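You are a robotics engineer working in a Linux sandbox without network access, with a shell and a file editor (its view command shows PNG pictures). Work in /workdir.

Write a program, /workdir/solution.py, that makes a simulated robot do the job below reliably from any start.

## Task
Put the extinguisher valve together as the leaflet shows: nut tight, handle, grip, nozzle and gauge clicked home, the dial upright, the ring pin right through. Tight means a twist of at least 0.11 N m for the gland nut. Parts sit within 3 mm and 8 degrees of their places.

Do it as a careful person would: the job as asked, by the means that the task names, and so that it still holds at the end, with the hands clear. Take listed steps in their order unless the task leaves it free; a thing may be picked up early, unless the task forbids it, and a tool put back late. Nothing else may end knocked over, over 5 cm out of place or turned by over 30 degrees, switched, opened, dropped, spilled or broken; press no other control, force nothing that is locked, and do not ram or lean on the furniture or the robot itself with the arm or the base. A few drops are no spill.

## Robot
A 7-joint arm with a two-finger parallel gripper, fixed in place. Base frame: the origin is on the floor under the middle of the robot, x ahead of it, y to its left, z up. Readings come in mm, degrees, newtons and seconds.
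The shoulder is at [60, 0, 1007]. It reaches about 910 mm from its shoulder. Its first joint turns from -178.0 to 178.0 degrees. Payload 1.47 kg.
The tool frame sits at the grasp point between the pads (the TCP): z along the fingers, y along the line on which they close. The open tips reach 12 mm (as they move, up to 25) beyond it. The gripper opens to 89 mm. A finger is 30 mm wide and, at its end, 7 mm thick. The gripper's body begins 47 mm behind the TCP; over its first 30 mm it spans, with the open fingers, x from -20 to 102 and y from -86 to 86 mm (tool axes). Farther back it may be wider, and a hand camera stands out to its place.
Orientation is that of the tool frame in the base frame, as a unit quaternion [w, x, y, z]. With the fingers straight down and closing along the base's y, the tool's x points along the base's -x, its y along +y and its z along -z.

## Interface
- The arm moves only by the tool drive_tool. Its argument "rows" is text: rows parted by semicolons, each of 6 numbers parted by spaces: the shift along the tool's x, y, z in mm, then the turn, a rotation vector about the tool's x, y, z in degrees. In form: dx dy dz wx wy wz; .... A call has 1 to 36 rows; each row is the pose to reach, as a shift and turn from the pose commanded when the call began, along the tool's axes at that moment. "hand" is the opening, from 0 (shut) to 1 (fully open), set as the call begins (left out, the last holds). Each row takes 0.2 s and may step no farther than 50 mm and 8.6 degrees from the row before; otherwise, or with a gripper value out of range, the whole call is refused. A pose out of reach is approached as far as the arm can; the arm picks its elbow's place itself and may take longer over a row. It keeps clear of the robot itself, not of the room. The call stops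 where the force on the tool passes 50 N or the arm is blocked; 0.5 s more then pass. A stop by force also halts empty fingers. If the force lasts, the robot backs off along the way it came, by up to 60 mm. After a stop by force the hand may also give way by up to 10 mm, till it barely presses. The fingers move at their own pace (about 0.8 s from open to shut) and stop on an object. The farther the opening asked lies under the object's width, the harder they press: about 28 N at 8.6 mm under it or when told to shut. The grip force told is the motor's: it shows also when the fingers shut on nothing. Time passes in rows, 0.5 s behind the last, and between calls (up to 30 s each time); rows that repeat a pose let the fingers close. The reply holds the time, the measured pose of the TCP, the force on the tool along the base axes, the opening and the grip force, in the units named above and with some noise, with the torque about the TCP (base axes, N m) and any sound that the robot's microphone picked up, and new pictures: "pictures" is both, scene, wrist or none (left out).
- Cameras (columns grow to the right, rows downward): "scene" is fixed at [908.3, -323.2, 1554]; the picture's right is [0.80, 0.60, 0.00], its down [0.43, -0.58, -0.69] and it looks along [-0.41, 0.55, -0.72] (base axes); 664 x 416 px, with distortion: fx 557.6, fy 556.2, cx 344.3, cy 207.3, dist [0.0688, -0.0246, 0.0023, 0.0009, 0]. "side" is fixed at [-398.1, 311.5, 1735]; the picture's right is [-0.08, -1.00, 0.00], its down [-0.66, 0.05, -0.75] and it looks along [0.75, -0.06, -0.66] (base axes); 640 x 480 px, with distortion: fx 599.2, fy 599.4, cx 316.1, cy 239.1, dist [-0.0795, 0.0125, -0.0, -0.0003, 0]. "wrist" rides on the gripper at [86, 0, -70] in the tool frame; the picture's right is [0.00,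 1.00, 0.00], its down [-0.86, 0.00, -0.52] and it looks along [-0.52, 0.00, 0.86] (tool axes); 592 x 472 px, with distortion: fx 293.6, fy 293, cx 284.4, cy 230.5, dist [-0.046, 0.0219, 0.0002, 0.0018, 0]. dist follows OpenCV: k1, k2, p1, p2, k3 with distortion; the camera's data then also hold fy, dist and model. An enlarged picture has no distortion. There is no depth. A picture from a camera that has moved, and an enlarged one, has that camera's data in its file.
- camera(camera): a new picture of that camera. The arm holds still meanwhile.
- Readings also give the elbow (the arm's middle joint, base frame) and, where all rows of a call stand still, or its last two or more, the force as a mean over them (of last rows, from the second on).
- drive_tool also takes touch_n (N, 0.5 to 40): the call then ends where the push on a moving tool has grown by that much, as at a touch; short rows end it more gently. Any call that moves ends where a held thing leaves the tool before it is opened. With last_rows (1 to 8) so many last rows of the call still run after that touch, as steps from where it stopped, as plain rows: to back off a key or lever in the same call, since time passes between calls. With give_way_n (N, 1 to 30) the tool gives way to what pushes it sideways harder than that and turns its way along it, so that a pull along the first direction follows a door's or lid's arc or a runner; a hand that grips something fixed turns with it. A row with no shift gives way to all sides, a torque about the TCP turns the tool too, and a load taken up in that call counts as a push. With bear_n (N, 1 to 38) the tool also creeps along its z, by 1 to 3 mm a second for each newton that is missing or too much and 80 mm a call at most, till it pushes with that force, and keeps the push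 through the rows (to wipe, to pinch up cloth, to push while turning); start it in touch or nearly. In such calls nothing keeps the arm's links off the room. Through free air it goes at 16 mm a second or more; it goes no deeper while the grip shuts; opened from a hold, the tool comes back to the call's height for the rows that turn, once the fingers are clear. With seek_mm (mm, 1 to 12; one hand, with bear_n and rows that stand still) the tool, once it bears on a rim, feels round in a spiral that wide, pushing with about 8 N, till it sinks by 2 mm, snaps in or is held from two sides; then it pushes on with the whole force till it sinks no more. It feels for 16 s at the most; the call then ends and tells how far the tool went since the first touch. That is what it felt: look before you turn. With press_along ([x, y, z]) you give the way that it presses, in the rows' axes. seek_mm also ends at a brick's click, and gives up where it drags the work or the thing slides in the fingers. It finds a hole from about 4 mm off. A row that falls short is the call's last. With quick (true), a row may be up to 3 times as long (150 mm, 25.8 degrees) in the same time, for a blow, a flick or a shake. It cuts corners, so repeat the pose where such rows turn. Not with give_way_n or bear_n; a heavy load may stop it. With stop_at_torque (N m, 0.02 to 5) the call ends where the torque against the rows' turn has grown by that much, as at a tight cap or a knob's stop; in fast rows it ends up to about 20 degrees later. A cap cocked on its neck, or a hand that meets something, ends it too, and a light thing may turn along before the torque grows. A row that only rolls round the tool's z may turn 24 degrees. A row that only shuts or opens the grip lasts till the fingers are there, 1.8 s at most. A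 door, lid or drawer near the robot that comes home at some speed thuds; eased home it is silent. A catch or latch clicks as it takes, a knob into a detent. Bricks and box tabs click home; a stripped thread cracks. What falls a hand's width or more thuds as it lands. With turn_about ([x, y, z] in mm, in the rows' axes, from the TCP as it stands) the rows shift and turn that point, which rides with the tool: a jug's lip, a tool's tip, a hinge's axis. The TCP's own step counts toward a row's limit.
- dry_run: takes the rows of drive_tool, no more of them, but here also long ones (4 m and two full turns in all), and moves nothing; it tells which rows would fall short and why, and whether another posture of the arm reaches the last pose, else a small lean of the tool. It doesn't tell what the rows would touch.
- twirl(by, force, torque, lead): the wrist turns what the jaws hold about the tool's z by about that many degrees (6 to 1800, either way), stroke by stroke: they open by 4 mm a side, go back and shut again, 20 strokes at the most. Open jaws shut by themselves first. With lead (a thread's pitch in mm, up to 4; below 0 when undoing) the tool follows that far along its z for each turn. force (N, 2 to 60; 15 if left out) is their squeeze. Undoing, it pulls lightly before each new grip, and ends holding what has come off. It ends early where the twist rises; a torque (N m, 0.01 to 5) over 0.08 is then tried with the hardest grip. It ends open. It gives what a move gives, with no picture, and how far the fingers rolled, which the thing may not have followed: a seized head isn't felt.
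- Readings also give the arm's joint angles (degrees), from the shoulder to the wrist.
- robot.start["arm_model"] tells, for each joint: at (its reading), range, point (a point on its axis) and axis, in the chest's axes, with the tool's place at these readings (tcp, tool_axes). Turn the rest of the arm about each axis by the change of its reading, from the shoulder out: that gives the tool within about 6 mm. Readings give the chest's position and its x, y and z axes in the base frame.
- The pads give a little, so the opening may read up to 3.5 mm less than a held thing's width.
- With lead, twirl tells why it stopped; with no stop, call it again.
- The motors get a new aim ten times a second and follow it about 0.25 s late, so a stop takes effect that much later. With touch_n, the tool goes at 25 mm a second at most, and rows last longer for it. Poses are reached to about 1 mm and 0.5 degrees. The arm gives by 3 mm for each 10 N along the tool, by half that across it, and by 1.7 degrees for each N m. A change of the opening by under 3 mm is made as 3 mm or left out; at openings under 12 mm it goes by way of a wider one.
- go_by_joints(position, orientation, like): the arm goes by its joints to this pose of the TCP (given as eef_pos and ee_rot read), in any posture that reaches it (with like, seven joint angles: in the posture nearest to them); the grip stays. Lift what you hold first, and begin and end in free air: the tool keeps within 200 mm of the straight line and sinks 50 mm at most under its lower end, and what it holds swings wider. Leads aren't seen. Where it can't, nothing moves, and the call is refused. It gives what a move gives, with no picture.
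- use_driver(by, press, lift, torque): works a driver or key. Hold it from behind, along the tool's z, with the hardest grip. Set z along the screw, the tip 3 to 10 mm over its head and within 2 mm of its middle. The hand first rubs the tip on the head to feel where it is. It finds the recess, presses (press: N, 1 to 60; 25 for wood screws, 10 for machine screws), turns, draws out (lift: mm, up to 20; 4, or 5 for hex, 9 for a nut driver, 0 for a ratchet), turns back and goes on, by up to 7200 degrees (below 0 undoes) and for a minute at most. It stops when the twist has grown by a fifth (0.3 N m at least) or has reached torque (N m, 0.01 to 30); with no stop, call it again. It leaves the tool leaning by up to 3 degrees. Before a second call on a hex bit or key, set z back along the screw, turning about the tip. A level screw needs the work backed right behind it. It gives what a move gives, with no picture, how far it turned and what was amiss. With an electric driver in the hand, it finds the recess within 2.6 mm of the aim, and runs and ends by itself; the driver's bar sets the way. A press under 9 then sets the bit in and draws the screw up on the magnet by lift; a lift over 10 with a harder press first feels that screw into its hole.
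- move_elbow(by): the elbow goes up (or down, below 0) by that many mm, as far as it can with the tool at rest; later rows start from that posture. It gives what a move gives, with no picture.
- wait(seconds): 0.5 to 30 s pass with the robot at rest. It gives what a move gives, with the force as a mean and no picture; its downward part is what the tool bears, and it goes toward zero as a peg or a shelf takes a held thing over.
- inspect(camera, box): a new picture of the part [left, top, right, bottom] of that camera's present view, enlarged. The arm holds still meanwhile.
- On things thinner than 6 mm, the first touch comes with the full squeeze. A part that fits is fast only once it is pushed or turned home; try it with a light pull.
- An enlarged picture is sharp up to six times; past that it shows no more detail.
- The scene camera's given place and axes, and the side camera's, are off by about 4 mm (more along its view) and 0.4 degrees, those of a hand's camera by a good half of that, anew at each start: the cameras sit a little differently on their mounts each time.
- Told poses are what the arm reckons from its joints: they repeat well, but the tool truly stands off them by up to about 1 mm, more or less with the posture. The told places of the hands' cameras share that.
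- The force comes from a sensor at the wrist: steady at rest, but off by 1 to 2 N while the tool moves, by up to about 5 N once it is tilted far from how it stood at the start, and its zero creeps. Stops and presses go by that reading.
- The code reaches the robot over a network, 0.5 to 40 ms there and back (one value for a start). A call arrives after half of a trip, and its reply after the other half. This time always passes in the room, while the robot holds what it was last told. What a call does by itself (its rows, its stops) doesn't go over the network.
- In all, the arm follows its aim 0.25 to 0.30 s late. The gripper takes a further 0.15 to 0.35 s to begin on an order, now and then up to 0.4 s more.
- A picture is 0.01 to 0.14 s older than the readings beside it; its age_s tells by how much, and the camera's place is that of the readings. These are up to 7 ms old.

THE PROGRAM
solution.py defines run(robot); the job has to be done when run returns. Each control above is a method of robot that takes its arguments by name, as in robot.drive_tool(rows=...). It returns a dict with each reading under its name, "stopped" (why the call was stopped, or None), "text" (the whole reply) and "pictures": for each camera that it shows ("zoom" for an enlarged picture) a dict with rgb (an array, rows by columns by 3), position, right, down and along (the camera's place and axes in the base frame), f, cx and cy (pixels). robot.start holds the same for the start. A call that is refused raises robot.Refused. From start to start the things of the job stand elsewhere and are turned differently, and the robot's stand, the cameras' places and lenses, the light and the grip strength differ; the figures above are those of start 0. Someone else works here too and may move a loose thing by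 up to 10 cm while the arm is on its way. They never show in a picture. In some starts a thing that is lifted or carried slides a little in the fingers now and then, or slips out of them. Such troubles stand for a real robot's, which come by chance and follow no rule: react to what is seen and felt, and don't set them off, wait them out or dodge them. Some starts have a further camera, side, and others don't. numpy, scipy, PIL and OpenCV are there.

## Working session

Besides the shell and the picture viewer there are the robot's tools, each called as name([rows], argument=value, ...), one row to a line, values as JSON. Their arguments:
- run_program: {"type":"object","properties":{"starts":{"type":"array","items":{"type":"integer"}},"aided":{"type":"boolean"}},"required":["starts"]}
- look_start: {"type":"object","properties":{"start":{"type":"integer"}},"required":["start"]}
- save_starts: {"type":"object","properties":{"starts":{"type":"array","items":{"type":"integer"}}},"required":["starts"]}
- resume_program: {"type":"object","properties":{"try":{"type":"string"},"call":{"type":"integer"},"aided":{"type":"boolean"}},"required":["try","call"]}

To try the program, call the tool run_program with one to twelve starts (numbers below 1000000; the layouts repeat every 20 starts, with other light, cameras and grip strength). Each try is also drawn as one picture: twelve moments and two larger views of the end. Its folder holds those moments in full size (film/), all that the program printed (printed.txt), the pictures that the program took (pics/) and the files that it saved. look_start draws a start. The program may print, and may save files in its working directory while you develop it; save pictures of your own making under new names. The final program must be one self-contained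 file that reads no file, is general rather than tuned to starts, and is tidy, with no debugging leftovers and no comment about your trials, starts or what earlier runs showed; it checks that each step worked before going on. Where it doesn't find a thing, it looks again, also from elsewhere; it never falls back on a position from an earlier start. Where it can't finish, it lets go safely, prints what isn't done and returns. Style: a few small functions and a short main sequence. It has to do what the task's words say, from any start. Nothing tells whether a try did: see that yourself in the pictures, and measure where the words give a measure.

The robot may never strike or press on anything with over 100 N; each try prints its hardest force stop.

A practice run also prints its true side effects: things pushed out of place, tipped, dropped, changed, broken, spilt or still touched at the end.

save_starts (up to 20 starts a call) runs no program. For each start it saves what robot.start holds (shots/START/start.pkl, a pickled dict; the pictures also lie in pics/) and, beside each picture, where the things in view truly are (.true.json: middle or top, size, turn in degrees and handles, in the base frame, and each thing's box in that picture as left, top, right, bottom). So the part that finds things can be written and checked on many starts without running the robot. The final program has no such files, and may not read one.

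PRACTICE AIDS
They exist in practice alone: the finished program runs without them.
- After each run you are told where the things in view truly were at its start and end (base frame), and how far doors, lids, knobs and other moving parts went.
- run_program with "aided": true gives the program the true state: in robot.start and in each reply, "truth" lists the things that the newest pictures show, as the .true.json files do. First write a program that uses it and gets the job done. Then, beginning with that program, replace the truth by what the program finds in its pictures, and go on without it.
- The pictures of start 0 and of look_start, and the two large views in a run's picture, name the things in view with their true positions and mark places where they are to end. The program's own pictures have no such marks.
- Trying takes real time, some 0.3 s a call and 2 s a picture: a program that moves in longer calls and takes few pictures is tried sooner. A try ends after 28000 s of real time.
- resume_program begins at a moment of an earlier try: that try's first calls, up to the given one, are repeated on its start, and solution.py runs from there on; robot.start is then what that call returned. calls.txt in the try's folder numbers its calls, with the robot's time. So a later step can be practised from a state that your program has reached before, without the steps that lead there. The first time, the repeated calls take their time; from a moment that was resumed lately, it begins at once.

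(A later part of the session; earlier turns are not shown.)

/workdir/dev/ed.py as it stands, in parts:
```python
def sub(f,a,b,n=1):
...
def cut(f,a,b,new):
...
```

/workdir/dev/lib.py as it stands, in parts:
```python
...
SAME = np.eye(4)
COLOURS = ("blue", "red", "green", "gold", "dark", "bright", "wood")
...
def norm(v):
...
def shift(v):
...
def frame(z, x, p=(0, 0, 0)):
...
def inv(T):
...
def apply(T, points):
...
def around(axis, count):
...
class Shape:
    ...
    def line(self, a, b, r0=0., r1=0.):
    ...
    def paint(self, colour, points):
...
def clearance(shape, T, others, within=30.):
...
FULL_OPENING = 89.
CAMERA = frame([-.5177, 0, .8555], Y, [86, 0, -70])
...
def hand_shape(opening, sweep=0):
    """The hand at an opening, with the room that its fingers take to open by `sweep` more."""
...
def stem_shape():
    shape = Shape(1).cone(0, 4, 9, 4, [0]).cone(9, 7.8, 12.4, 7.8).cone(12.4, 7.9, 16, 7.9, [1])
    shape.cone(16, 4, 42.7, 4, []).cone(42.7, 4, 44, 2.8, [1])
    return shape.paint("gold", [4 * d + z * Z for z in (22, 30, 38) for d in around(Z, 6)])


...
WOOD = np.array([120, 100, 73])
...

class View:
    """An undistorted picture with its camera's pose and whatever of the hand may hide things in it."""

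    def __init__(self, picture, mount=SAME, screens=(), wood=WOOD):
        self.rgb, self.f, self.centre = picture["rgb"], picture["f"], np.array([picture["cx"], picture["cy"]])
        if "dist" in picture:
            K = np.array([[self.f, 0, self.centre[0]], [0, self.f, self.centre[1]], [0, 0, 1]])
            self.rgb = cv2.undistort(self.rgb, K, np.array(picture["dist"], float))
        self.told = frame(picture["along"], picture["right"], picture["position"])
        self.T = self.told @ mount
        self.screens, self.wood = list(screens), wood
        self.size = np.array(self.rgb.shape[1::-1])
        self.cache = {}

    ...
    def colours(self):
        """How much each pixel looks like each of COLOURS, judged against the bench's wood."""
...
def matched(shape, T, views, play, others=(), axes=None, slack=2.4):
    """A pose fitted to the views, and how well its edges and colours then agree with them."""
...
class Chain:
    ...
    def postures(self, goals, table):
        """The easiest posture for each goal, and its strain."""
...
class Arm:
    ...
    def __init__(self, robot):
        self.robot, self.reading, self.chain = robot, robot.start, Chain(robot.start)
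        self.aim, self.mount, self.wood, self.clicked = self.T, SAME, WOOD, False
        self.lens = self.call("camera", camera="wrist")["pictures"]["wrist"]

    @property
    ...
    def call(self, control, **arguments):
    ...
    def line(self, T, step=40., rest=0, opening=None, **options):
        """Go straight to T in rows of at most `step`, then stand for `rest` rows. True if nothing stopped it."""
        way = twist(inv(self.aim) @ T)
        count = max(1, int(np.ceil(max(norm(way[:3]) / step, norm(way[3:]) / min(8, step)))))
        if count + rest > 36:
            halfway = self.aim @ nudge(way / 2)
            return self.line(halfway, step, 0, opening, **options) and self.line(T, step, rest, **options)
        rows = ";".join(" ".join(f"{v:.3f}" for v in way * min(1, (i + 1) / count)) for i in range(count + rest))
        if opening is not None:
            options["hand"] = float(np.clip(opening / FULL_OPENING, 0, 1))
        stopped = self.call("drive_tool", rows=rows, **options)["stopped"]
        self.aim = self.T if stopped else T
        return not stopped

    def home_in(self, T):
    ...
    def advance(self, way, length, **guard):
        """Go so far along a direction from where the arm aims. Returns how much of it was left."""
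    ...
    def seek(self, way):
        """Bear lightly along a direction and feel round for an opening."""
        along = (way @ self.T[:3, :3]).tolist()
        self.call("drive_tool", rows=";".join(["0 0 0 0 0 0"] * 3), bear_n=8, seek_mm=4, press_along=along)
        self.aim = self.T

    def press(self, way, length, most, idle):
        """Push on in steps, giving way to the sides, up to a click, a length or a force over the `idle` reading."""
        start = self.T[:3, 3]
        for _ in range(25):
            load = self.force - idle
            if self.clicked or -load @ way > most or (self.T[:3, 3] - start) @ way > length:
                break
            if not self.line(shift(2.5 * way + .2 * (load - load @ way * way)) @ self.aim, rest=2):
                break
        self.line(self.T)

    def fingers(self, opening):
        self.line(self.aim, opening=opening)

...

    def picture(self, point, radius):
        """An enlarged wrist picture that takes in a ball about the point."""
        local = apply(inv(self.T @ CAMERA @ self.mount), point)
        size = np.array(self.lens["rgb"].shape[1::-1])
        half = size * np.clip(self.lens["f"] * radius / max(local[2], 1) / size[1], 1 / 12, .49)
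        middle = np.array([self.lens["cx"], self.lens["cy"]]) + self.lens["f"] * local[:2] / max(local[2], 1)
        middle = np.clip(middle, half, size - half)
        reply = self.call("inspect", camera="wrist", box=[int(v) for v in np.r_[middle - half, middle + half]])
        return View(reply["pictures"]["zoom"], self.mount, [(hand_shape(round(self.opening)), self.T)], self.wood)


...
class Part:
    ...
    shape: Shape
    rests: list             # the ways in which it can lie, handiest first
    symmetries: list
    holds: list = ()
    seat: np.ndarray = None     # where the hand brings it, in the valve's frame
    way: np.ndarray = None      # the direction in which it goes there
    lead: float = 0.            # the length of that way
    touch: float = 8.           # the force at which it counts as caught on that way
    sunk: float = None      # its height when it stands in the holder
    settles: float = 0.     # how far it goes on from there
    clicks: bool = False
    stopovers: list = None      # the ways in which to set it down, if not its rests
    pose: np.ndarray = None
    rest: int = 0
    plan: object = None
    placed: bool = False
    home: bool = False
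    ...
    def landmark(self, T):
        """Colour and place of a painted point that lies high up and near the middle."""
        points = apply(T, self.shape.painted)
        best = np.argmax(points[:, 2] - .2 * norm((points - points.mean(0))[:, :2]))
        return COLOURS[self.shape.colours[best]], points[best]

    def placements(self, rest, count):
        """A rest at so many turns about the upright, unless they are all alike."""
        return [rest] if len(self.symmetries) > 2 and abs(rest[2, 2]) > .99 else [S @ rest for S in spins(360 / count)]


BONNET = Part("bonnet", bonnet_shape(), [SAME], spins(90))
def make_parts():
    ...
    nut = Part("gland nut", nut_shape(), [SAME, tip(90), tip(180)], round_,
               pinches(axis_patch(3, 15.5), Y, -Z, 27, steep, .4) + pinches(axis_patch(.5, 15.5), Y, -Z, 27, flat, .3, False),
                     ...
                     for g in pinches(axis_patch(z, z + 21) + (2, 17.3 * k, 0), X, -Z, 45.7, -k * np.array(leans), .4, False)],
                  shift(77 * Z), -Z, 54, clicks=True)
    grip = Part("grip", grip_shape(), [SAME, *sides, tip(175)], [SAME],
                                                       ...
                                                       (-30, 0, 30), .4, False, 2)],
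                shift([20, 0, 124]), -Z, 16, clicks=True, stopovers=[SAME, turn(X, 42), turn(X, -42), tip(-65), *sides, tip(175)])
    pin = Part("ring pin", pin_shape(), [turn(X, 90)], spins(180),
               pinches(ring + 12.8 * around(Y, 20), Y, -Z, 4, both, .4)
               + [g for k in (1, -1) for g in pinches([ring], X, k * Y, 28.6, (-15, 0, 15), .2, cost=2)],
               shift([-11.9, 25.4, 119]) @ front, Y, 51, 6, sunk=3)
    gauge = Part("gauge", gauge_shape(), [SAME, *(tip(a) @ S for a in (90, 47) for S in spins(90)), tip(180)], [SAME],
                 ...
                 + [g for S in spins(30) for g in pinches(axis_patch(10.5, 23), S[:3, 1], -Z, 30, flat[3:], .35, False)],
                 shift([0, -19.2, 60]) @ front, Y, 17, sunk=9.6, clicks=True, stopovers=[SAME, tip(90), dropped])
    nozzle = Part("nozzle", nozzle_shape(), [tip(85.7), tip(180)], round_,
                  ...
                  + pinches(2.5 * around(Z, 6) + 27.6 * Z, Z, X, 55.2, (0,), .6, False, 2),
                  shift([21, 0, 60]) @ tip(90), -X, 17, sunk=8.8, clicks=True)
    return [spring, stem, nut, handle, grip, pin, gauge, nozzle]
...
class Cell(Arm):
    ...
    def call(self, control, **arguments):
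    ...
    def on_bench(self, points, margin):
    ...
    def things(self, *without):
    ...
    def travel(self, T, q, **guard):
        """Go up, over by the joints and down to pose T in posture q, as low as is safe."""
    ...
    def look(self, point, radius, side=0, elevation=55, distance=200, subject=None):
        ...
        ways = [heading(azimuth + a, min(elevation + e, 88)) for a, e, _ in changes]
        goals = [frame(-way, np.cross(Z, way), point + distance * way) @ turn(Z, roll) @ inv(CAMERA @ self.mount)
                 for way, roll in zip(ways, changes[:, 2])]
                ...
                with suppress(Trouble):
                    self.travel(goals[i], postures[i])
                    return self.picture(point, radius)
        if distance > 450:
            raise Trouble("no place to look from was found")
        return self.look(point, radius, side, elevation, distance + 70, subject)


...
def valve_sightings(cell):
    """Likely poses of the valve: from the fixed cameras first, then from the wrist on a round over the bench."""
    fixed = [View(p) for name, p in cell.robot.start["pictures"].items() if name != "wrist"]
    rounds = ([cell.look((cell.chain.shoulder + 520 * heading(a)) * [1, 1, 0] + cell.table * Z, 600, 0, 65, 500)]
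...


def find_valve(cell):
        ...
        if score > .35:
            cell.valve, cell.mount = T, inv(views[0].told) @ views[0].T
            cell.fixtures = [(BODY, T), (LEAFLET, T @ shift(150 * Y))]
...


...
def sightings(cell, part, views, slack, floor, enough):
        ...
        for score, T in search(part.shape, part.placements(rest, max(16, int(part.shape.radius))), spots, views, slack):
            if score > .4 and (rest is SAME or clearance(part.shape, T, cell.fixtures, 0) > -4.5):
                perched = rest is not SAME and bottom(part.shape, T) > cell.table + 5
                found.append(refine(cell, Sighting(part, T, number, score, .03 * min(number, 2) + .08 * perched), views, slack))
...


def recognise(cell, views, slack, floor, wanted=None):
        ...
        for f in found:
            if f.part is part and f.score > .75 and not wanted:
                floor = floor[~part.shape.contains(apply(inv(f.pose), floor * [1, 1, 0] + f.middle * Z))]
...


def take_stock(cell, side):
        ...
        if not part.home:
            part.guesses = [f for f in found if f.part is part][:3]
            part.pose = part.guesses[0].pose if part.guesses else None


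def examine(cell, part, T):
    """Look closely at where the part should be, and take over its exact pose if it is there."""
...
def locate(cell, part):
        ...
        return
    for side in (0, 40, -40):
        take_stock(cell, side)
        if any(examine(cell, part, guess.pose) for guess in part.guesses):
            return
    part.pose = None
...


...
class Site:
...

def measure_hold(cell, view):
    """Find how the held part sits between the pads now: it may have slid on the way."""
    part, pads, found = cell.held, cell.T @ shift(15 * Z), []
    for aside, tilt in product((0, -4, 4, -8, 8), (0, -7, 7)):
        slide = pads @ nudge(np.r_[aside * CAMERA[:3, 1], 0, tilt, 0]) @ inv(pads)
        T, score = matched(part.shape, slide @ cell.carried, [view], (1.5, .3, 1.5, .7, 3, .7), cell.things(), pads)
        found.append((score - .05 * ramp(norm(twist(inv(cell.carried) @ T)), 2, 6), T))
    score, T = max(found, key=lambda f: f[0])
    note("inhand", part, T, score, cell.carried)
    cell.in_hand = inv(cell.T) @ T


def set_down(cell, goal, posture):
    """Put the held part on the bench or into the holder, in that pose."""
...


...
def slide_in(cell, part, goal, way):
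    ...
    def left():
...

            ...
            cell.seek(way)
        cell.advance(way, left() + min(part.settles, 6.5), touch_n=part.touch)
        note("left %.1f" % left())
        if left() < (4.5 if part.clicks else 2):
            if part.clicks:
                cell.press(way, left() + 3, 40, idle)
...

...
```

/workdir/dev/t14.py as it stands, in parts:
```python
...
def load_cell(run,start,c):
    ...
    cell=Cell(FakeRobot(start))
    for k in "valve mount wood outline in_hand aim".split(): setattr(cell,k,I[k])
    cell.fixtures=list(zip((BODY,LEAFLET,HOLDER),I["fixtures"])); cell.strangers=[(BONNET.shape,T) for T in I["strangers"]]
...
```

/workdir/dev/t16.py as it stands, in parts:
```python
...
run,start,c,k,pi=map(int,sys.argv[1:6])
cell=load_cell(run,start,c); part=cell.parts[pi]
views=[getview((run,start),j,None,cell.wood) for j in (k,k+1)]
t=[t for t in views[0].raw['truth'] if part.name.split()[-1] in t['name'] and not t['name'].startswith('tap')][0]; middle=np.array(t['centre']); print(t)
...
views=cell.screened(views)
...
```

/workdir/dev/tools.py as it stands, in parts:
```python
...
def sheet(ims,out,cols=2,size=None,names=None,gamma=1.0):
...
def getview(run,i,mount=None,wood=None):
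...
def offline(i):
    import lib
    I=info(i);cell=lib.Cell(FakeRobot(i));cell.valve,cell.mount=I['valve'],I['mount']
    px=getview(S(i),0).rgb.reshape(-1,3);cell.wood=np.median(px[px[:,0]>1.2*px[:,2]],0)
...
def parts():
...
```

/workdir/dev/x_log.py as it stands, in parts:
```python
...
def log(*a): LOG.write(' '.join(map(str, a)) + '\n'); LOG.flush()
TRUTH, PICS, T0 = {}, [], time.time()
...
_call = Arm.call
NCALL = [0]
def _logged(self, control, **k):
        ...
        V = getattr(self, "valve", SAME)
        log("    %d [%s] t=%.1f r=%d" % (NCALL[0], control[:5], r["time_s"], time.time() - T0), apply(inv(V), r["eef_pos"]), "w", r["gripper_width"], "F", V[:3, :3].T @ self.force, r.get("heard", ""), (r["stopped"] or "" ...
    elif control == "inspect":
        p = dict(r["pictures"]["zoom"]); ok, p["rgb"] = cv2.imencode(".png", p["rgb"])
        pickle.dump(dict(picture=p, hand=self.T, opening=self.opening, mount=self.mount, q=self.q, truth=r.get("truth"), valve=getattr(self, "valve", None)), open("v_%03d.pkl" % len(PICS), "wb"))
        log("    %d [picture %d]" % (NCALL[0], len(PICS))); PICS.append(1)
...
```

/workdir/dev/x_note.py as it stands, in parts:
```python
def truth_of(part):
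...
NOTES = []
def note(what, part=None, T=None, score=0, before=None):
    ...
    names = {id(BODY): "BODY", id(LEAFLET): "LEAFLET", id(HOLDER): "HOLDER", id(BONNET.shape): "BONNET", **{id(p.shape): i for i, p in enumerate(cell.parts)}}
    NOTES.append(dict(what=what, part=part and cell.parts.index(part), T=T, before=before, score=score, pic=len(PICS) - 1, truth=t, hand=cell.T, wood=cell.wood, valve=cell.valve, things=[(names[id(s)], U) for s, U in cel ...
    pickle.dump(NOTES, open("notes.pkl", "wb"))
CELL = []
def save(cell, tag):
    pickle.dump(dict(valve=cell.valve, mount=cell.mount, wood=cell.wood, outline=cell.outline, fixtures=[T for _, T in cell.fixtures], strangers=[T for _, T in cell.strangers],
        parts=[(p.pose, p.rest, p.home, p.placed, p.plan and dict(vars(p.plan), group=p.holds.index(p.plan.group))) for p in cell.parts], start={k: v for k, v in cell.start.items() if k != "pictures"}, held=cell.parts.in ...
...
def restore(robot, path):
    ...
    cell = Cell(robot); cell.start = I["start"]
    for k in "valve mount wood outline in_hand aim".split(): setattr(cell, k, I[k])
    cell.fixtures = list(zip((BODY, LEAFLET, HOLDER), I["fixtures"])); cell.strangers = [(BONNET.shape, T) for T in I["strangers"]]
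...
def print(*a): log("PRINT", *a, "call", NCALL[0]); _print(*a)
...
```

```bash
cd /workdir
dev/py - <<'E'
from ed import *
sub(5,"best = np.argmax(points[:, 2] - .2 * norm((points - points.mean(0))[:, :2]))","best = np.argmax(np.round(points[:, 2] - .2 * norm((points - points.mean(0))[:, :2]), 2))")
sub(2,'''    return shape.paint("gold", [4 * d + z * Z for z in (22, 30, 38) for d in around(Z, 6)])''','''    shape.paint("dark", 7.8 * around(Z, 8) + 10.5 * Z)
    return shape.paint("gold", [4 * d + z * Z for z in (22, 30, 38) for d in around(Z, 8)])''')
# cameras
sub(4,'''        self.aim, self.mount, self.wood, self.clicked = self.T, SAME, WOOD, False
        self.lens = self.call("camera", camera="wrist")["pictures"]["wrist"]
''','''        self.aim, self.wood, self.clicked = self.T, WOOD, False
        self.lenses = dict(robot.start["pictures"])
        self.mounts = dict.fromkeys(self.lenses, SAME)
''')
cut(4,"    def picture(self",None,'''    def picture(self, point, radius, camera="wrist"):
        """An enlarged picture that takes in a ball about the point."""
        lens, mount = self.lenses[camera], self.mounts[camera]
        local = apply(inv((self.T @ CAMERA if camera == "wrist" else told_pose(lens)) @ mount), point)
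        size = np.array(lens["rgb"].shape[1::-1])
        half = size * np.clip(lens["f"] * radius / max(local[2], 1) / size[1], 1 / 12, .49)
        middle = np.clip([lens["cx"], lens["cy"]] + lens["f"] * local[:2] / max(local[2], 1), half, size - half)
        reply = self.call("inspect", camera=camera, box=[int(v) for v in np.r_[middle - half, middle + half]])
        return View(reply["pictures"]["zoom"], mount, [(hand_shape(round(self.opening)), self.T)], self.wood)

''')
sub(3,'''class View:''','''def told_pose(picture):
    return frame(picture["along"], picture["right"], picture["position"])


class View:''')
sub(3,'''self.told = frame(picture["along"], picture["right"], picture["position"])''','''self.told = told_pose(picture)''')
sub(6,"inv(CAMERA @ self.mount)",'inv(CAMERA @ self.mounts["wrist"])')
sub(6,'''                    self.travel(goals[i], postures[i])
                    return''','''                    self.travel(goals[i], postures[i])
                    if self.opening < 80 and clearance(hand_shape(FULL_OPENING), self.T, self.things()) > 8:
                        self.fingers(FULL_OPENING)
                    return''')
sub(7,"cell.valve, cell.mount = T, inv(views[0].told) @ views[0].T",'cell.valve, cell.mounts["wrist"] = T, inv(views[0].told) @ views[0].T')
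sub(7,'''[View(p) for name, p in cell.robot.start["pictures"].items() if name != "wrist"]''','''[View(picture) for name, picture in cell.lenses.items() if name != "wrist"]''')
sub(7,"if f.part is part and f.score > .75 and not wanted:","if f.part is part and f.score > .75 and not wanted and part is not BONNET:")
sub(7,'''            if score > .4 and (rest is SAME or clearance(part.shape, T, cell.fixtures, 0) > -4.5):
''','''            borne = cell.on_bench(apply(T, [part.shape.middle]), 4)[0]
            if score > .4 and borne and (rest is SAME or clearance(part.shape, T, cell.fixtures, 0) > -4.5):
''')
sub(7,'''            part.guesses = [f for f in found if f.part is part][:3]
            part.pose = part.guesses[0].pose if part.guesses else None
''','''            part.guesses = [f.pose for f in found if f.part is part][:3]
            if part.pose is None or any(f.part is part and f.score > .7 for f in found):
                part.pose = next(iter(part.guesses), None)
''')
sub(7,"examine(cell, part, guess.pose) for guess","examine(cell, part, guess) for guess")
sub(7,'''        return
    for side in (0, 40, -40):
''','''        return
    for side in (0, 40, -40):
        part.pose = None
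''')
# seek and press
sub(4,'''        self.call("drive_tool", rows=";".join(["0 0 0 0 0 0"] * 3), bear_n=8, seek_mm=4, press_along=along)
        self.aim = self.T
''','''        if not self.call("drive_tool", rows=";".join(["0 0 0 0 0 0"] * 3), bear_n=8, seek_mm=4, press_along=along)["stopped"]:
            self.advance(way, 4, touch_n=1, start=self.T)
        self.aim = self.T
''')
sub(4,'''            self.advance(way, 4, touch_n=1, start=self.T)
''','''            self.aim = self.T
            self.advance(way, 4, touch_n=1)
''')
cut(4,"    def press(self","    def fingers",'''    def press(self, way, length, most, idle):
        """Push on in steps, straight but giving way to side loads, up to a click, a length or a force over `idle`."""
        start = self.T[:3, 3]
        for _ in range(25):
            load, gone = self.force - idle, self.T[:3, 3] - start
            if self.clicked or -load @ way > most or gone @ way > length:
                break
            aside = .2 * load - .7 * gone
            if not self.line(shift(2.5 * way + aside - aside @ way * way) @ self.aim, rest=2):
                break
        self.line(self.T)

''')
cut(9,"def measure_hold","def set_down",'''def measure_hold(cell, view):
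    """Find how the held part sits between the pads now: it may have slid on the way."""
    part, pads = cell.held, cell.T @ shift(15 * Z)
    T, score = matched(part.shape, cell.carried, [view], (1.5, .3, 1.5, .5, 1.5, .5), cell.things(), pads)
    note("inhand", part, T, score, cell.carried)
    cell.in_hand = inv(cell.T) @ T


''')
sub(9,'''        cell.advance(way, left() + min(part.settles, 6.5), touch_n=part.touch)
        note("left %.1f" % left())
        if left() < (4.5 if part.clicks else 2):
''','''        cell.advance(way, max(0, left() + 6), touch_n=part.touch)
        note("left %.1f" % left())
        if left() < part.entered:
''')
sub(5,'''    sunk: float = None ''','''    entered: float = 3.     # how much of the way may then be left if it is rightly in
    sunk: float = None ''')
sub(5,"shift(77 * Z), -Z, 54, clicks=True)","shift(77 * Z), -Z, 54, 6, 5, clicks=True)")
sub(5,"-Z, 16, clicks=True, stopovers","-Z, 16, 6, 4.5, clicks=True, stopovers")
sub(5,"Y, 17, sunk=9.6,","Y, 17, 6, 4.5, sunk=9.6,")
sub(5,"-X, 17, sunk=8.8, clicks=True","-X, 17, 5, 6.5, sunk=8.8, clicks=True")
sub(5,"shift([-11.9, 25.4, 119])","shift([-11.9, 26, 119])")
# dev logging
sub('dev/x_log.py','''mount=self.mount, q=self.q''','''camera=k["camera"], mount=self.mounts[k["camera"]], q=self.q''')
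sub('dev/x_log.py','''        log("    %d [%s] t=%.1f r=%d" % (NCALL[0], control[:5], r["time_s"], time.time() - T0), apply(inv(V), r["eef_pos"]), "w", r["gripper_width"], "F", V[:3, :3].T @ self.force, r.get''','''        extra = ""
        with suppress(IndexError, AttributeError):
            part = [p for p in self.parts if not p.home][0]; t = truth_of(part); c = np.array(t["centre"])
            extra = "| %s %s/%s" % (apply(inv(V), c).round(0), t.get("tilt", 0), t.get("yaw"))
            if self.held: extra += " tool %s" % apply(inv(self.T), c).round(1); HELD.append((NCALL[0], part.name, self.T, c, t.get("tilt", 0), t.get("yaw"), self.opening)); pickle.dump(HELD, open("held.pkl", "wb"))
        log("    %d [%s] t=%.1f r=%d" % (NCALL[0], control[:5], r["time_s"], time.time() - T0), apply(inv(V), r["eef_pos"]).round(1), "w", r["gripper_width"], "F", (V[:3, :3].T @ self.force).round(1), extra, r.get''')
sub('dev/x_log.py',"NCALL = [0]","NCALL, HELD = [0], []")
sub('dev/x_note.py',"mount=cell.mount,","mounts=cell.mounts, lenses={k: dict(v, rgb=v['rgb'].shape) for k, v in cell.lenses.items()},")
sub('dev/x_note.py','''"valve mount wood outline in_hand aim".split(): setattr(cell, k, I[k])''','''"valve mounts wood outline in_hand aim".split(): setattr(cell, k, I[k])
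    cell.lenses = {k: dict(v, rgb=np.zeros(v["rgb"], np.uint8)) for k, v in I["lenses"].items()}''')
sub('dev/x_note.py','''    NOTES.append(dict(what=what,''','''    pic = len(PICS) - 1
    if what == "inhand" and EXTRA:
        for camera in cell.lenses:
            if camera != "wrist": cell.picture((apply(T, mid) + apply(cell.valve, 70 * Z)) / 2 if norm(apply(T, mid) - apply(cell.valve, 70 * Z)) < 120 else apply(T, mid), 70, camera)
    NOTES.append(dict(what=what,''')
sub('dev/x_note.py',"pic=len(PICS) - 1, truth","pic=pic, truth")
sub('dev/x_note.py',"CELL = []","""CELL, EXTRA = [], True
_stock = take_stock
def take_stock(cell, side):
    if EXTRA and cell.outline is None:
        _stock(cell, side)
        for camera in cell.lenses:
            if camera != "wrist": log("CALIB", camera, len(PICS)); cell.picture(apply(cell.valve, 50 * Z), 80, camera)
    else: _stock(cell, side)""")
sub('dev/t14.py','''"valve mount wood outline in_hand aim".split(): setattr(cell,k,I[k])''','''"valve wood outline in_hand aim".split(): setattr(cell,k,I[k])
    cell.mounts.update(I.get("mounts") or {"wrist":I["mount"]})''')
sub('dev/tools.py',"cell.valve,cell.mount=I['valve'],I['mount']","cell.valve,cell.mounts['wrist']=I['valve'],I['mount']")
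E
grep -n "mount\b" dev/mock.py src/*.py | grep -v "^src/3"; bash dev/build.sh dev/x_log.py dev/x_note.py;  dev/py dev/t16.py 23 0 116 44 1; dev/py dev/t16.py 23 0 116 28 1;  dev/py dev/t14.py 23 0 116 30 | grep -v bonnet; dev/py dev/t16.py 23 5 136 35 1; dev/py dev/t14.py 23 2 349 99; dev/py dev/t14.py 23 2 443 119; cat dev/mock.py
```

```text
src/4_arm.py:154:        lens, mount = self.lenses[camera], self.mounts[camera]
src/4_arm.py:155:        local = apply(inv((self.T @ CAMERA if camera == "wrist" else told_pose(lens)) @ mount), point)
src/4_arm.py:160:        return View(reply["pictures"]["zoom"], mount, [(hand_shape(round(self.opening)), self.T)], self.wood)
src/7_find.py:31:    """Find the valve body, and measure on it how the wrist camera sits on its mount."""
{'name': 'valve stem', 'centre': [841.0, 191.0, 757.0], 'size': [16.0, 16.0, 44.0], 'yaw': 102.0, 'tilt': 98, 'foot_top_z': [743.0, 771.0]}
rest 0 38 []
rest 1 3 [('0.61', [-1.0, 2.0, 0.0], np.float64(0.0))]
stem 1 0.81 [-0.7  0.1 -0.5] tilt 98.0
{'name': 'valve stem', 'centre': [841.0, 191.0, 757.0], 'size': [16.0, 16.0, 44.0], 'yaw': 102.0, 'tilt': 98, 'foot_top_z': [743.0, 771.0]}
rest 0 39 []
rest 1 7 [('0.65', [1.0, -0.0, 0.0], np.float64(0.0))]
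stem 1 0.82 [-0.5 -0.2 -0.4] tilt 98.0
outline 10 [array([0., 0., 0.]), array([ 85., 177.,   0.]), array([201., -84.,  -0.])]
[-285. -203.   -0.] [438.  208.   17.8]
gland nut 0 0.89 [  -9. -146.    6.]
ring pin 0 0.87 [166. -23.  40.]
nozzle 0 0.86 [231. -82.  36.]
handle 1 0.82 [-121.   31.   18.]
gauge 0 0.78 [131.  51.  12.]
grip 0 0.77 [-205. -108.    6.]
stem 0 0.49 [ 272. -167.   22.]
gland nut 0 0.43 [362.  48.   8.]
{'valve spring': [-0.0, 0.0, 76.0], 'valve stem': [225.0, 92.0, 7.0], 'ring pin': [167.0, -24.0, 41.0], 'gland nut': [-10.0, -147.0, 8.0], 'carrying handle': [-121.0, 32.0, 19.0], 'squeeze grip': [-205.0, -108.0, 8.0], 'pressure gauge': [131.0, 50.0, 12.0], 'nozzle': [231.0, -83.0, 36.0]}
{'name': 'valve stem', 'centre': [614.0, 202.0, 775.0], 'size': [16.0, 16.0, 44.0], 'yaw': 15.0, 'tilt': 98, 'foot_top_z': [763.0, 787.0]}
rest 0 9 [('0.66', [-9.0, 9.0, 5.0], np.float64(-8.8))]
rest 0 54 [('0.65', [-12.0, 12.0, 14.0], np.float64(0.0))]
rest 1 262 [('0.55', [2.0, 0.0, -1.0], np.float64(0.0)), ('0.54', [17.0, 7.0, -1.0], np.float64(0.0)), ('0.49', [-5.0, 14.0, -1.0], np.float64(0.0)), ('0.39', [26.0, 10.0, -19.0], np.float64(-8.9)), ('0.31', [14.0, -12.0, -1.0], np.float64(0.0))]
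ring pin 0 0.87 [-4.6 13.4 14.2] tilt 3.5
nozzle 0 0.49 [ 45.1 -18.    1.5] tilt 85.7
stem 0 0.41 [-8.8  9.6  5.3] tilt 0.0
outline 6 [array([0., 0., 0.]), array([-45., 185.,   0.]), array([157.,   6.,  -0.])]
[-285. -200.    0.] [438.  208.   17.8]
bonnet 0 0.90 [360. 120.   9.]
bonnet 0 0.90 [360.  50.   9.]
bonnet 0 0.89 [360. -20.   9.]
nozzle 0 0.74 [284. -39.   9.]
gauge 0 0.72 [ 302. -109.   12.]
ring pin 0 0.60 [145.  75.  41.]
nozzle 0 0.42 [183.  -2.  36.]
nozzle 0 0.41 [204.  55.  36.]
bonnet 0 0.40 [ 300. -107.    9.]
{'valve spring': [0.0, 1.0, 76.0], 'valve stem': [0.0, 1.0, 101.0], 'ring pin': [143.0, 78.0, 41.0], 'gland nut': [-1.0, 2.0, 98.0], 'carrying handle': [-33.0, 2.0, 105.0], 'squeeze grip': [-30.0, 2.0, 132.0], 'pressure gauge': [302.0, -106.0, 12.0], 'nozzle': [284.0, -37.0, 9.0]}
outline 7 [array([0., 0., 0.]), array([-45., 189.,   0.]), array([156.,   7.,  -0.])]
[-288. -200.    0.] [438.  208.   17.8]
bonnet 0 0.89 [359.  50.   9.]
bonnet 0 0.88 [359. -20.   9.]
bonnet 0 0.81 [359. 120.   9.]
gauge 0 0.76 [ 301. -108.   12.]
nozzle 0 0.52 [282. -38.   9.]
{'valve spring': [0.0, 1.0, 76.0], 'valve stem': [0.0, 1.0, 101.0], 'ring pin': [-12.0, -11.0, 120.0], 'gland nut': [-1.0, 2.0, 98.0], 'carrying handle': [-33.0, 2.0, 105.0], 'squeeze grip': [-30.0, 2.0, 132.0], 'pressure gauge': [302.0, -106.0, 12.0], 'nozzle': [284.0, -37.0, 9.0]}
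"""Kinematic mock: runs the job's flow offline with vision replaced by the stocked poses."""
import sys, time, traceback, builtins
from t11 import *
import lib
class Mock(FakeRobot):
    def __init__(s, i):
        super().__init__(i); s.chain = Chain(s.start); s.q = np.array(s.start["joint angles"]); s.w = 89.; s.cell = None; s.n = 0; s.short = 0
        s.Tc = pose(Rotation.from_quat(np.roll(s.start["ee_rot"], -1)).as_matrix(), s.start["eef_pos"]); s.worst = (99, "")
    def reply(s, **k):
        s.n += 1
        return dict({"eef_pos": s.Tc[:3, 3], "ee_rot": np.roll(Rotation.from_matrix(s.Tc[:3, :3]).as_quat(), 1), "joint angles": s.q, "gripper_width": s.w, "force": [0, 0, 0], "stopped": None}, **k)
    def drive_tool(s, rows, hand=None, **o):
        R = np.array([[float(v) for v in r.split()] for r in rows.split(";")]); d = np.diff(np.vstack([np.zeros(6), R]), axis=0)
        assert len(R) <= 36 and norm(d[:, :3]).max() <= 50 and norm(d[:, 3:]).max() <= 8.6
        s.Tc = s.Tc @ nudge(R[-1]); q, ok = s.chain.solve([s.Tc], s.q); s.q = q[0]
        if not ok[0]: s.short += 1; print("   out of reach", [f.name for f in traceback.extract_stack()[-7:-3]])
        if hand is not None:
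            caller = [f.name for f in traceback.extract_stack()]
            s.w = hand * 89 if hand > 0 or "take" not in caller else [p for p in s.cell.parts if not p.home][0].plan.group.width
        clicks = "press" in [f.name for f in traceback.extract_stack()] and (not s.cell.held or not TIPS)
        return s.reply(heard="snap" if clicks else None)
    def go_by_joints(s, position, orientation, like):
        s.Tc = pose(Rotation.from_quat(np.roll(orientation, -1)).as_matrix(), position); s.q = np.array(like); return s.reply()
    def twirl(s, **k): return s.reply(stopped="torque")
TIPS = "tips" in sys.argv
lib.note = lambda *a: None
lib.find_valve = lambda cell: None
lib.take_stock = lambda cell, side: None
lib.fit = lambda shape, T, *a, **k: (T, .9)
lib.matched = lambda shape, T, *a, **k: (T, .9)
lib.Arm.picture = lambda self, p, r: None
def locate(cell, part):
    if part.name == "grip" and part.plan: pass
    part.pose = shift(max(0, cell.table - bottom(part.shape, part.pose)) * Z) @ part.pose if bottom(part.shape, part.pose) > cell.table - .5 or 1 else part.pose
    if part.plan: part.pose = shift((cell.table - bottom(part.shape, part.pose)) * Z) @ part.pose
    for side in (-50, 50): cell.look(apply(part.pose, part.shape.middle), 40, side, 52, 190 + part.shape.radius, part)
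lib.locate = locate
for i in [int(a) for a in sys.argv[1:] if a.isdigit()]:
    cell = stocked(i); robot = cell.robot = Mock(i); robot.cell = cell; lib.Cell = lambda r: cell; t = time.time()
    try: lib.run(robot)
    except Exception: print(traceback.format_exc()[-700:])
    print(i, "".join("01"[p.home] for p in cell.parts), robot.n, "calls %ds" % (time.time() - t), flush=True)
```

```bash
cd /workdir; dev/py - <<'E'
from ed import *
cut(5,"        points = apply(T, self.shape.painted)\n        best","    def placements",'''        points, colours = apply(T, self.shape.painted), self.shape.colours
        merit = points[:, 2] - .2 * norm((points - points.mean(0))[:, :2]) + 4 * (colours == np.bincount(colours).argmax())
        best = np.argmax(merit.round(2))
        return COLOURS[colours[best]], points[best]

''')
sub(5,"Colour and place of a painted point that lies high up and near the middle.","Colour and place of a painted point that lies high up and near the middle, if possible in the main colour.")
sub('dev/mock.py',"lambda self, p, r: None","lambda self, p, r, c='wrist': None")
E
bash dev/build.sh dev/x_log.py dev/x_note.py;  dev/py dev/t16.py 23 0 116 44 1 | tail -2;   dev/py dev/t14.py 23 0 116 30 | grep stem | cut -c1-60; dev/py dev/t16.py 23 5 136 35 1;  dev/py - <<'E'
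from tools import *
for p in parts(): print(p.name,[(p.landmark(R)[0],p.landmark(R)[1].round(0).tolist()) for R in p.rests][:6])
from lib import *
sheet([getview((23,5),k).rgb for k in (35,36,51,52)],'v/a.png',2,(592,472))
E
```

```text
rest 1 22 [('0.65', [-1.0, 1.0, 0.0], np.float64(0.0))]
stem 1 0.81 [-0.7  0.1 -0.5] tilt 98.0
stem 1 0.62 [225.  92.   7.]
stem 0 0.49 [ 272. -167.   22.]
stem 1 0.44 [271. -54.   7.]
stem 1 0.44 [273. 161.   7.]
{'valve spring': [-0.0, 0.0, 76.0], 'valve stem': [225.0, 92
{'name': 'valve stem', 'centre': [614.0, 202.0, 775.0], 'size': [16.0, 16.0, 44.0], 'yaw': 15.0, 'tilt': 98, 'foot_top_z': [763.0, 787.0]}
rest 0 9 [('0.66', [-9.0, 9.0, 5.0], np.float64(-8.8))]
rest 0 54 [('0.65', [-12.0, 12.0, 14.0], np.float64(0.0))]
rest 1 67 [('0.58', [-1.0, -0.0, -1.0], np.float64(0.0)), ('0.54', [16.0, 8.0, -1.0], np.float64(0.0)), ('0.54', [1.0, 14.0, -1.0], np.float64(0.0))]
ring pin 0 0.87 [-4.6 13.4 14.2] tilt 3.5
nozzle 0 0.49 [ 45.1 -18.    1.5] tilt 85.7
stem 0 0.41 [-8.8  9.6  5.3] tilt 0.0
spring [('bright', [0.0, 0.0, 23.0]), ('bright', [0.0, 0.0, 13.0])]
stem [('gold', [0.0, 0.0, 38.0]), ('gold', [0.0, 0.0, 10.0])]
gland nut [('bright', [0.0, 0.0, 16.0]), ('bright', [0.0, 0.0, 26.0]), ('bright', [0.0, 0.0, 16.0])]
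handle [('dark', [0.0, 0.0, 48.0]), ('dark', [0.0, 0.0, 38.0]), ('dark', [0.0, 0.0, 38.0]), ('dark', [0.0, 0.0, 57.0]), ('dark', [0.0, 0.0, 49.0]), ('dark', [0.0, 0.0, 109.0])]
grip [('red', [0.0, 0.0, 16.0]), ('red', [0.0, 0.0, 28.0]), ('red', [0.0, 0.0, 28.0]), ('red', [0.0, 0.0, 21.0])]
ring pin [('gold', [0.0, 0.0, 2.0])]
gauge [('bright', [0.0, 0.0, 25.0]), ('bright', [0.0, 0.0, 29.0]), ('bright', [0.0, 0.0, 29.0]), ('bright', [0.0, 0.0, 29.0]), ('bright', [0.0, 0.0, 29.0]), ('bright', [0.0, 0.0, 26.0])]
nozzle [('dark', [0.0, 0.0, 22.0]), ('dark', [0.0, 0.0, 41.0])]
```

View /workdir/v/a.png

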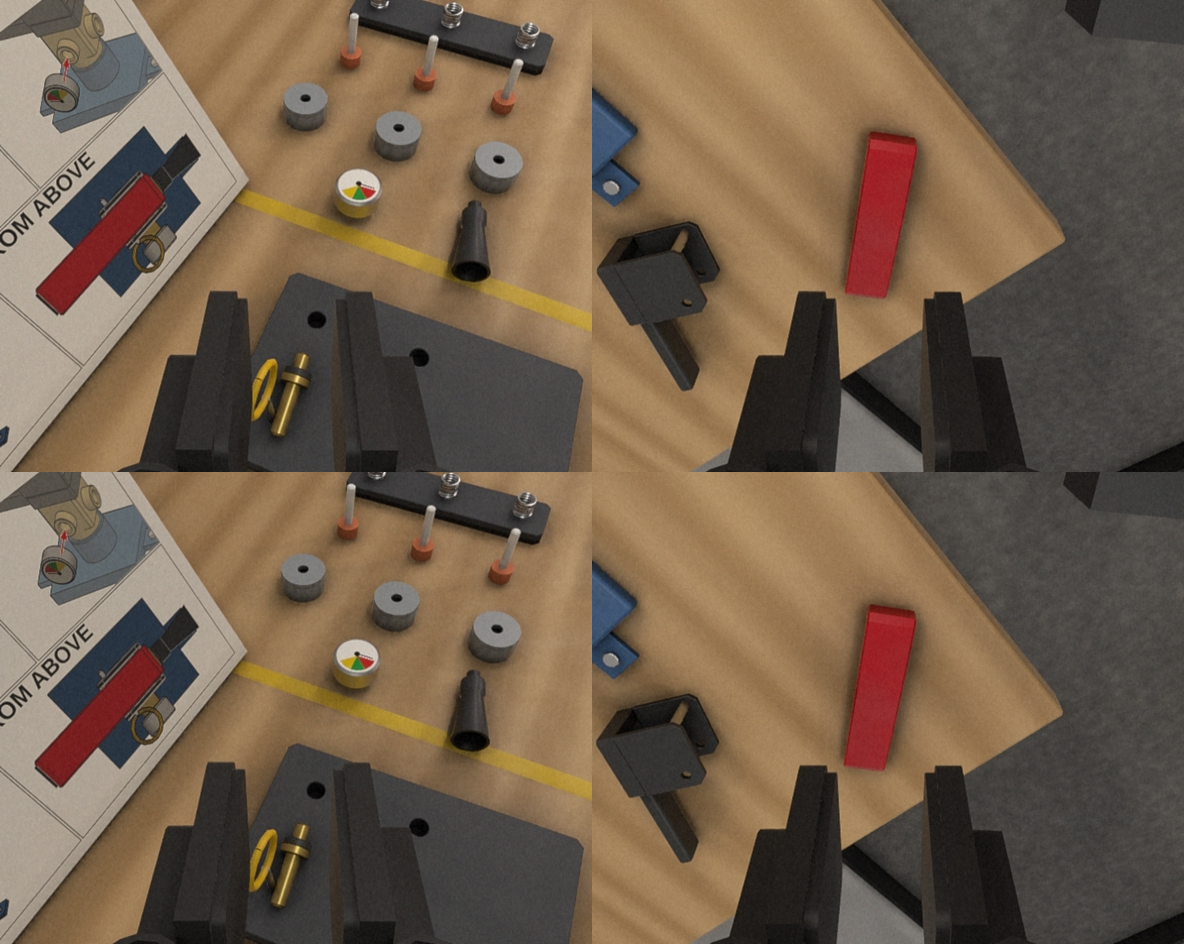

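```bash
cd /workdir; cat dev/t6.py; (time dev/py dev/mock.py 0 3) 2>&1 | tail -6
```

```text
import sys,time; sys.path.insert(0,'/workdir/dev')
from tools import *
from lib import *
for i in map(int,sys.argv[1:]):
    t=time.time();cell,vs,truth=offline(i);t1=time.time()
    find_fixtures(cell,vs);t2=time.time();o=''
    L=cell.fixtures[1][1];H=cell.fixtures[2][1] if len(cell.fixtures)>2 else SAME
    th=truth['valve parts holder'];tl=truth.get('leaflet')
    o+='%2d h%.1f %.1f L%s'%(i,norm(H[:2,3]-th['centre'][:2]),(twist(H)[5]-th['yaw']+90)%180-90,'(%d %d)'%(norm(apply(L,96*Y)[:2]-tl['centre'][:2]),round(twist(L)[5]-tl['yaw'])) if tl else '%d,%d,%d'%tuple(twist(inv(cell.valve)@L)[[0,1,5]]))
    found=recognise(cell,vs,3,floor_spots(cell))
    for p in cell.parts:
        tr=[v for k,v in truth.items() if p.name.split()[-1] in k and not k.startswith('tap')][0]
        f=[x for x in found if x.part is p];err=[norm(x.middle-tr['centre']) for x in f]
        good=[k for k,e in enumerate(err) if e<12];bad=[k for k,e in enumerate(err) if e>=12]
        o+='|%s %s %s'%(p.name.split()[-1][:3],'%d r%d e%d'%(100*f[good[0]].score,f[good[0]].rest,err[good[0]]) if good else 'MISS',('%s%d'%('!!' if bad[0]==0 else '',100*f[bad[0]].score)) if bad else '-')
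    print(o,'|B',[int(100*x.score) for x in found if x.part is BONNET],'%.0fs'%(time.time()-t2),flush=True)
    ims=[]
    for v in vs:
        im=draw(v,[(x.part.shape,x.pose) for x in found]+cell.fixtures[1:])
        for x in found: cv2.putText(im,'%s%d'%(x.part.name[:3],100*x.score),tuple(map(int,v.project(x.middle)[0]+10)),0,.6,(255,0,255),2)
        ims.append(im)
    sheet(ims,f'/workdir/v/sv{i}.png',4,(420,338))
0 11111111 231 calls 15s
3 11111111 283 calls 32s

real	0m50.371s
user	0m49.716s
sys	0m0.202s
```

run_program(starts=[0,2,5,3,13,18], aided=true)

```text
start 0: the program ran to its end; ended at 932 s after 548 calls; force stops 0; side effects: none; picture: runs/024_start0/film.png
truly, at the start (base frame, mm): valve spring middle [662.0, 330.0, 762.0], turned 8.0 degrees; valve stem middle [870.0, 199.0, 772.0], turned 142.0 degrees; ring pin middle [718.0, 150.0, 791.0], turned -41.0 degrees; gland nut middle [506.0, 187.0, 758.0], turned 143.0 degrees; carrying handle middle [553.0, 392.0, 769.0], turned -157.0 degrees; squeeze grip middle [395.0, 352.0, 758.0], turned -130.0 degrees; pressure gauge middle [745.0, 228.0, 762.0], turned 174.0 degrees; nozzle middle [722.0, 63.0, 786.0], turned 138.0 degrees
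truly, at the end (base frame, mm): valve spring middle [617.0, 285.0, 826.0], turned -19.0 degrees; valve stem middle [617.0, 284.0, 851.0], turned -113.0 degrees; ring pin middle [600.0, 285.0, 870.0], turned -45.0 degrees; gland nut middle [617.0, 284.0, 848.0], turned 159.0 degrees; carrying handle middle [594.0, 307.0, 855.0], turned -45.0 degrees; squeeze grip middle [595.0, 305.0, 882.0], turned -45.0 degrees; pressure gauge middle [594.0, 262.0, 811.0], turned -45.0 degrees; nozzle middle [653.0, 250.0, 809.0], turned -129.0 degrees
the handle is no longer where it was; trying again
go_by_joints was refused: it found no way there; nothing moved; trying again
go_by_joints was refused: it found no way there; nothing moved; trying again
the nozzle is not in its place; trying again
the nozzle is not in its place; trying again

start 2: the program ran to its end; ended at 922 s after 492 calls; force stops 0; side effects: none; picture: runs/024_start2/film.png
truly, at the start (base frame, mm): valve spring middle [642.0, 187.0, 762.0], turned 7.0 degrees; valve stem middle [606.0, 221.0, 772.0], turned -73.0 degrees; ring pin middle [702.0, 92.0, 791.0], turned -62.0 degrees; gland nut middle [533.0, -40.0, 758.0], turned 146.0 degrees; carrying handle middle [516.0, 294.0, 769.0], turned -173.0 degrees; squeeze grip middle [363.0, 154.0, 758.0], turned 158.0 degrees; pressure gauge middle [683.0, -148.0, 762.0], turned -45.0 degrees; nozzle middle [719.0, -86.0, 759.0], turned -79.0 degrees; valve parts holder middle [661.0, 36.0, 762.0], turned -62.0 degrees
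truly, at the end (base frame, mm): valve spring middle [546.0, 142.0, 826.0], turned 4.0 degrees; valve stem middle [546.0, 143.0, 851.0], turned -73.0 degrees; ring pin middle [530.0, 144.0, 870.0], turned 134.0 degrees; gland nut middle [546.0, 143.0, 848.0], turned -159.0 degrees; carrying handle middle [523.0, 166.0, 855.0], turned -45.0 degrees; squeeze grip middle [525.0, 164.0, 882.0], turned -45.0 degrees; pressure gauge middle [523.0, 120.0, 811.0], turned -45.0 degrees; nozzle middle [580.0, 108.0, 808.0], turned -2.0 degrees; valve parts holder middle [661.0, 36.0, 763.0], turned -62.0 degrees
the gland nut is no longer where it was; trying again
the handle did not go in; trying again

start 5: the program ran to its end; ended at 703 s after 396 calls; force stops 0; side effects: none; picture: runs/024_start5/film.png
truly, at the start (base frame, mm): valve spring middle [503.0, 62.0, 762.0], turned -178.0 degrees; valve stem middle [346.0, 274.0, 772.0], turned 18.0 degrees; ring pin middle [608.0, 216.0, 791.0], turned -43.0 degrees; gland nut middle [440.0, 176.0, 758.0], turned -122.0 degrees; carrying handle middle [390.0, 413.0, 769.0], turned -70.0 degrees; squeeze grip middle [270.0, 338.0, 758.0], turned -94.0 degrees; pressure gauge middle [725.0, 114.0, 762.0], turned 67.0 degrees; nozzle middle [673.0, 57.0, 759.0], turned -98.0 degrees; leaflet middle [717.0, 399.0, 883.0], turned -52.0 degrees
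truly, at the end (base frame, mm): valve spring middle [475.0, 284.0, 826.0], turned -64.0 degrees; valve stem middle [475.0, 285.0, 851.0], turned 2.0 degrees; ring pin middle [459.0, 285.0, 870.0], turned -45.0 degrees; gland nut middle [475.0, 284.0, 848.0], turned -102.0 degrees; carrying handle middle [452.0, 307.0, 855.0], turned -45.0 degrees; squeeze grip middle [454.0, 305.0, 882.0], turned -45.0 degrees; pressure gauge middle [453.0, 262.0, 811.0], turned -45.0 degrees; nozzle middle [510.0, 250.0, 811.0], turned 46.0 degrees; leaflet middle [717.0, 399.0, 883.0], turned -52.0 degrees

start 3: the program ran to its end; ended at 832 s after 426 calls; force stops 0; side effects: none; picture: runs/024_start3/film.png
truly, at the start (base frame, mm): valve spring middle [441.0, -227.0, 757.0], turned 0.0 degrees; valve stem middle [516.0, -334.0, 772.0], turned -84.0 degrees; ring pin middle [469.0, -273.0, 791.0], turned -91.0 degrees; gland nut middle [331.0, -76.0, 758.0], turned 138.0 degrees; carrying handle middle [518.0, 23.0, 769.0], turned 65.0 degrees; squeeze grip middle [354.0, 54.0, 758.0], turned -100.0 degrees; pressure gauge middle [545.0, -241.0, 762.0], turned -21.0 degrees; nozzle middle [442.0, -402.0, 759.0], turned 150.0 degrees; valve parts holder middle [406.0, -303.0, 762.0], turned -91.0 degrees; tap bonnet middle [417.0, -495.0, 759.0], turned 90.0 degrees; tap plunger middle [427.0, -560.0, 773.0], turned 90.0 degrees; tap bonnet middle [487.0, -495.0, 759.0], turned 90.0 degrees; tap spring middle [427.0, -625.0, 767.0], turned 90.0 degrees; tap plunger middle [487.0, -560.0, 773.0], turned 90.0 degrees
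truly, at the end (base frame, mm): valve spring middle [438.0, -134.0, 826.0], turned -103.0 degrees; valve stem middle [437.0, -134.0, 851.0], turned -97.0 degrees; ring pin middle [469.0, -273.0, 791.0], turned -91.0 degrees; gland nut middle [437.0, -135.0, 848.0], turned 139.0 degrees; carrying handle middle [437.0, -102.0, 855.0], turned -90.0 degrees; squeeze grip middle [354.0, 54.0, 758.0], turned -100.0 degrees; pressure gauge middle [545.0, -241.0, 762.0], turned -21.0 degrees; nozzle middle [442.0, -402.0, 759.0], turned 150.0 degrees; valve parts holder middle [406.0, -303.0, 762.0], turned -91.0 degrees; tap bonnet middle [417.0, -495.0, 759.0], turned 90.0 degrees; tap plunger middle [427.0, -560.0, 773.0], turned 90.0 degrees; tap bonnet middle [487.0, -495.0, 759.0], turned 90.0 degrees; tap spring middle [427.0, -625.0, 767.0], turned 90.0 degrees; tap plunger middle [487.0, -560.0, 773.0], turned 90.0 degrees
the spring is not in its place; trying again
the handle is not in its place; trying again
the handle is not in its place; trying again
the handle is not in its place; trying again
the handle is not in its place; trying again
the handle is not in its place; trying again
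the handle is not in its place; trying again
the handle is not in its place; trying again
the handle is not in its place; trying again
the handle is not in its place; trying again
the handle is not in its place; trying again
Stopped: the handle could not be fitted. Not done: handle, grip, ring pin, gauge, nozzle.

start 13: the program ran to its end; ended at 1637 s after 847 calls; force stops 0; side effects: none; picture: runs/024_start13/film.png
truly, at the start (base frame, mm): valve spring middle [581.0, 83.0, 762.0], turned 171.0 degrees; valve stem middle [607.0, 130.0, 772.0], turned -45.0 degrees; ring pin middle [737.0, 158.0, 791.0], turned -38.0 degrees; gland nut middle [393.0, 197.0, 758.0], turned -26.0 degrees; carrying handle middle [485.0, 372.0, 769.0], turned -43.0 degrees; squeeze grip middle [353.0, 327.0, 758.0], turned -147.0 degrees; pressure gauge middle [812.0, 74.0, 765.0], turned 60.0 degrees; nozzle middle [782.0, 42.0, 759.0], turned 99.0 degrees; valve parts holder middle [723.0, 90.0, 762.0], turned -38.0 degrees
truly, at the end (base frame, mm): valve spring middle [582.0, 249.0, 826.0], turned -176.0 degrees; valve stem middle [581.0, 249.0, 851.0], turned -30.0 degrees; ring pin middle [565.0, 249.0, 870.0], turned 136.0 degrees; gland nut middle [581.0, 249.0, 848.0], turned 124.0 degrees; carrying handle middle [558.0, 272.0, 855.0], turned -45.0 degrees; squeeze grip middle [560.0, 270.0, 882.0], turned -45.0 degrees; pressure gauge middle [559.0, 226.0, 811.0], turned -45.0 degrees; nozzle middle [616.0, 214.0, 811.0], turned -140.0 degrees; valve parts holder middle [723.0, 91.0, 763.0], turned -38.0 degrees
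the stem is no longer where it was; trying again
the handle is not in its place; trying again
the handle is not in its place; trying again
the handle is not in its place; trying again
the handle is not in its place; trying again
the handle is not in its place; trying again
the handle is not in its place; trying again
no hold on the gauge was found; trying again
no hold on the gauge was found; trying again
no hold on the gauge was found; trying again
go_by_joints was refused: it found no way there; nothing moved; trying again

start 18: the program ran to its end; ended at 977 s after 578 calls; force stops 0; side effects: none; picture: runs/024_start18/film.png
truly, at the start (base frame, mm): valve spring middle [355.0, -175.0, 762.0], turned -48.0 degrees; valve stem middle [353.0, -266.0, 772.0], turned -156.0 degrees; ring pin middle [446.0, -407.0, 791.0], turned -101.0 degrees; gland nut middle [305.0, -223.0, 758.0], turned 161.0 degrees; carrying handle middle [512.0, -134.0, 769.0], turned 104.0 degrees; squeeze grip middle [372.0, -67.0, 758.0], turned 164.0 degrees; pressure gauge middle [439.0, -539.0, 762.0], turned -86.0 degrees; nozzle middle [373.0, -455.0, 786.0], turned 79.0 degrees; valve parts holder middle [379.0, -425.0, 762.0], turned -101.0 degrees
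truly, at the end (base frame, mm): valve spring middle [437.0, -235.0, 826.0], turned -41.0 degrees; valve stem middle [437.0, -236.0, 851.0], turned -125.0 degrees; ring pin middle [446.0, -407.0, 791.0], turned -101.0 degrees; gland nut middle [437.0, -235.0, 848.0], turned -147.0 degrees; carrying handle middle [437.0, -202.0, 855.0], turned -90.0 degrees; squeeze grip middle [437.0, -197.0, 867.0], turned -90.0 degrees; pressure gauge middle [439.0, -539.0, 762.0], turned -86.0 degrees; nozzle middle [373.0, -455.0, 786.0], turned 79.0 degrees; valve parts holder middle [379.0, -425.0, 762.0], turned -101.0 degrees
the gland nut is no longer where it was; trying again
the handle slipped out of the fingers; trying again
go_by_joints was refused: it found no way there; nothing moved; trying again
the handle slipped out of the fingers; trying again
the hand was held up on its way; trying again
the grip did not click; trying again
the grip did not click; trying again
the grip did not click; trying again
the grip did not click; trying again
the grip did not click; trying again
the grip did not click; trying again
the grip did not click; trying again
the grip did not click; trying again
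the grip did not click; trying again
the grip did not click; trying again
the grip did not click; trying again
the grip did not click; trying again
Stopped: the grip could not be fitted. Not done: grip, ring pin, gauge, nozzle.
```

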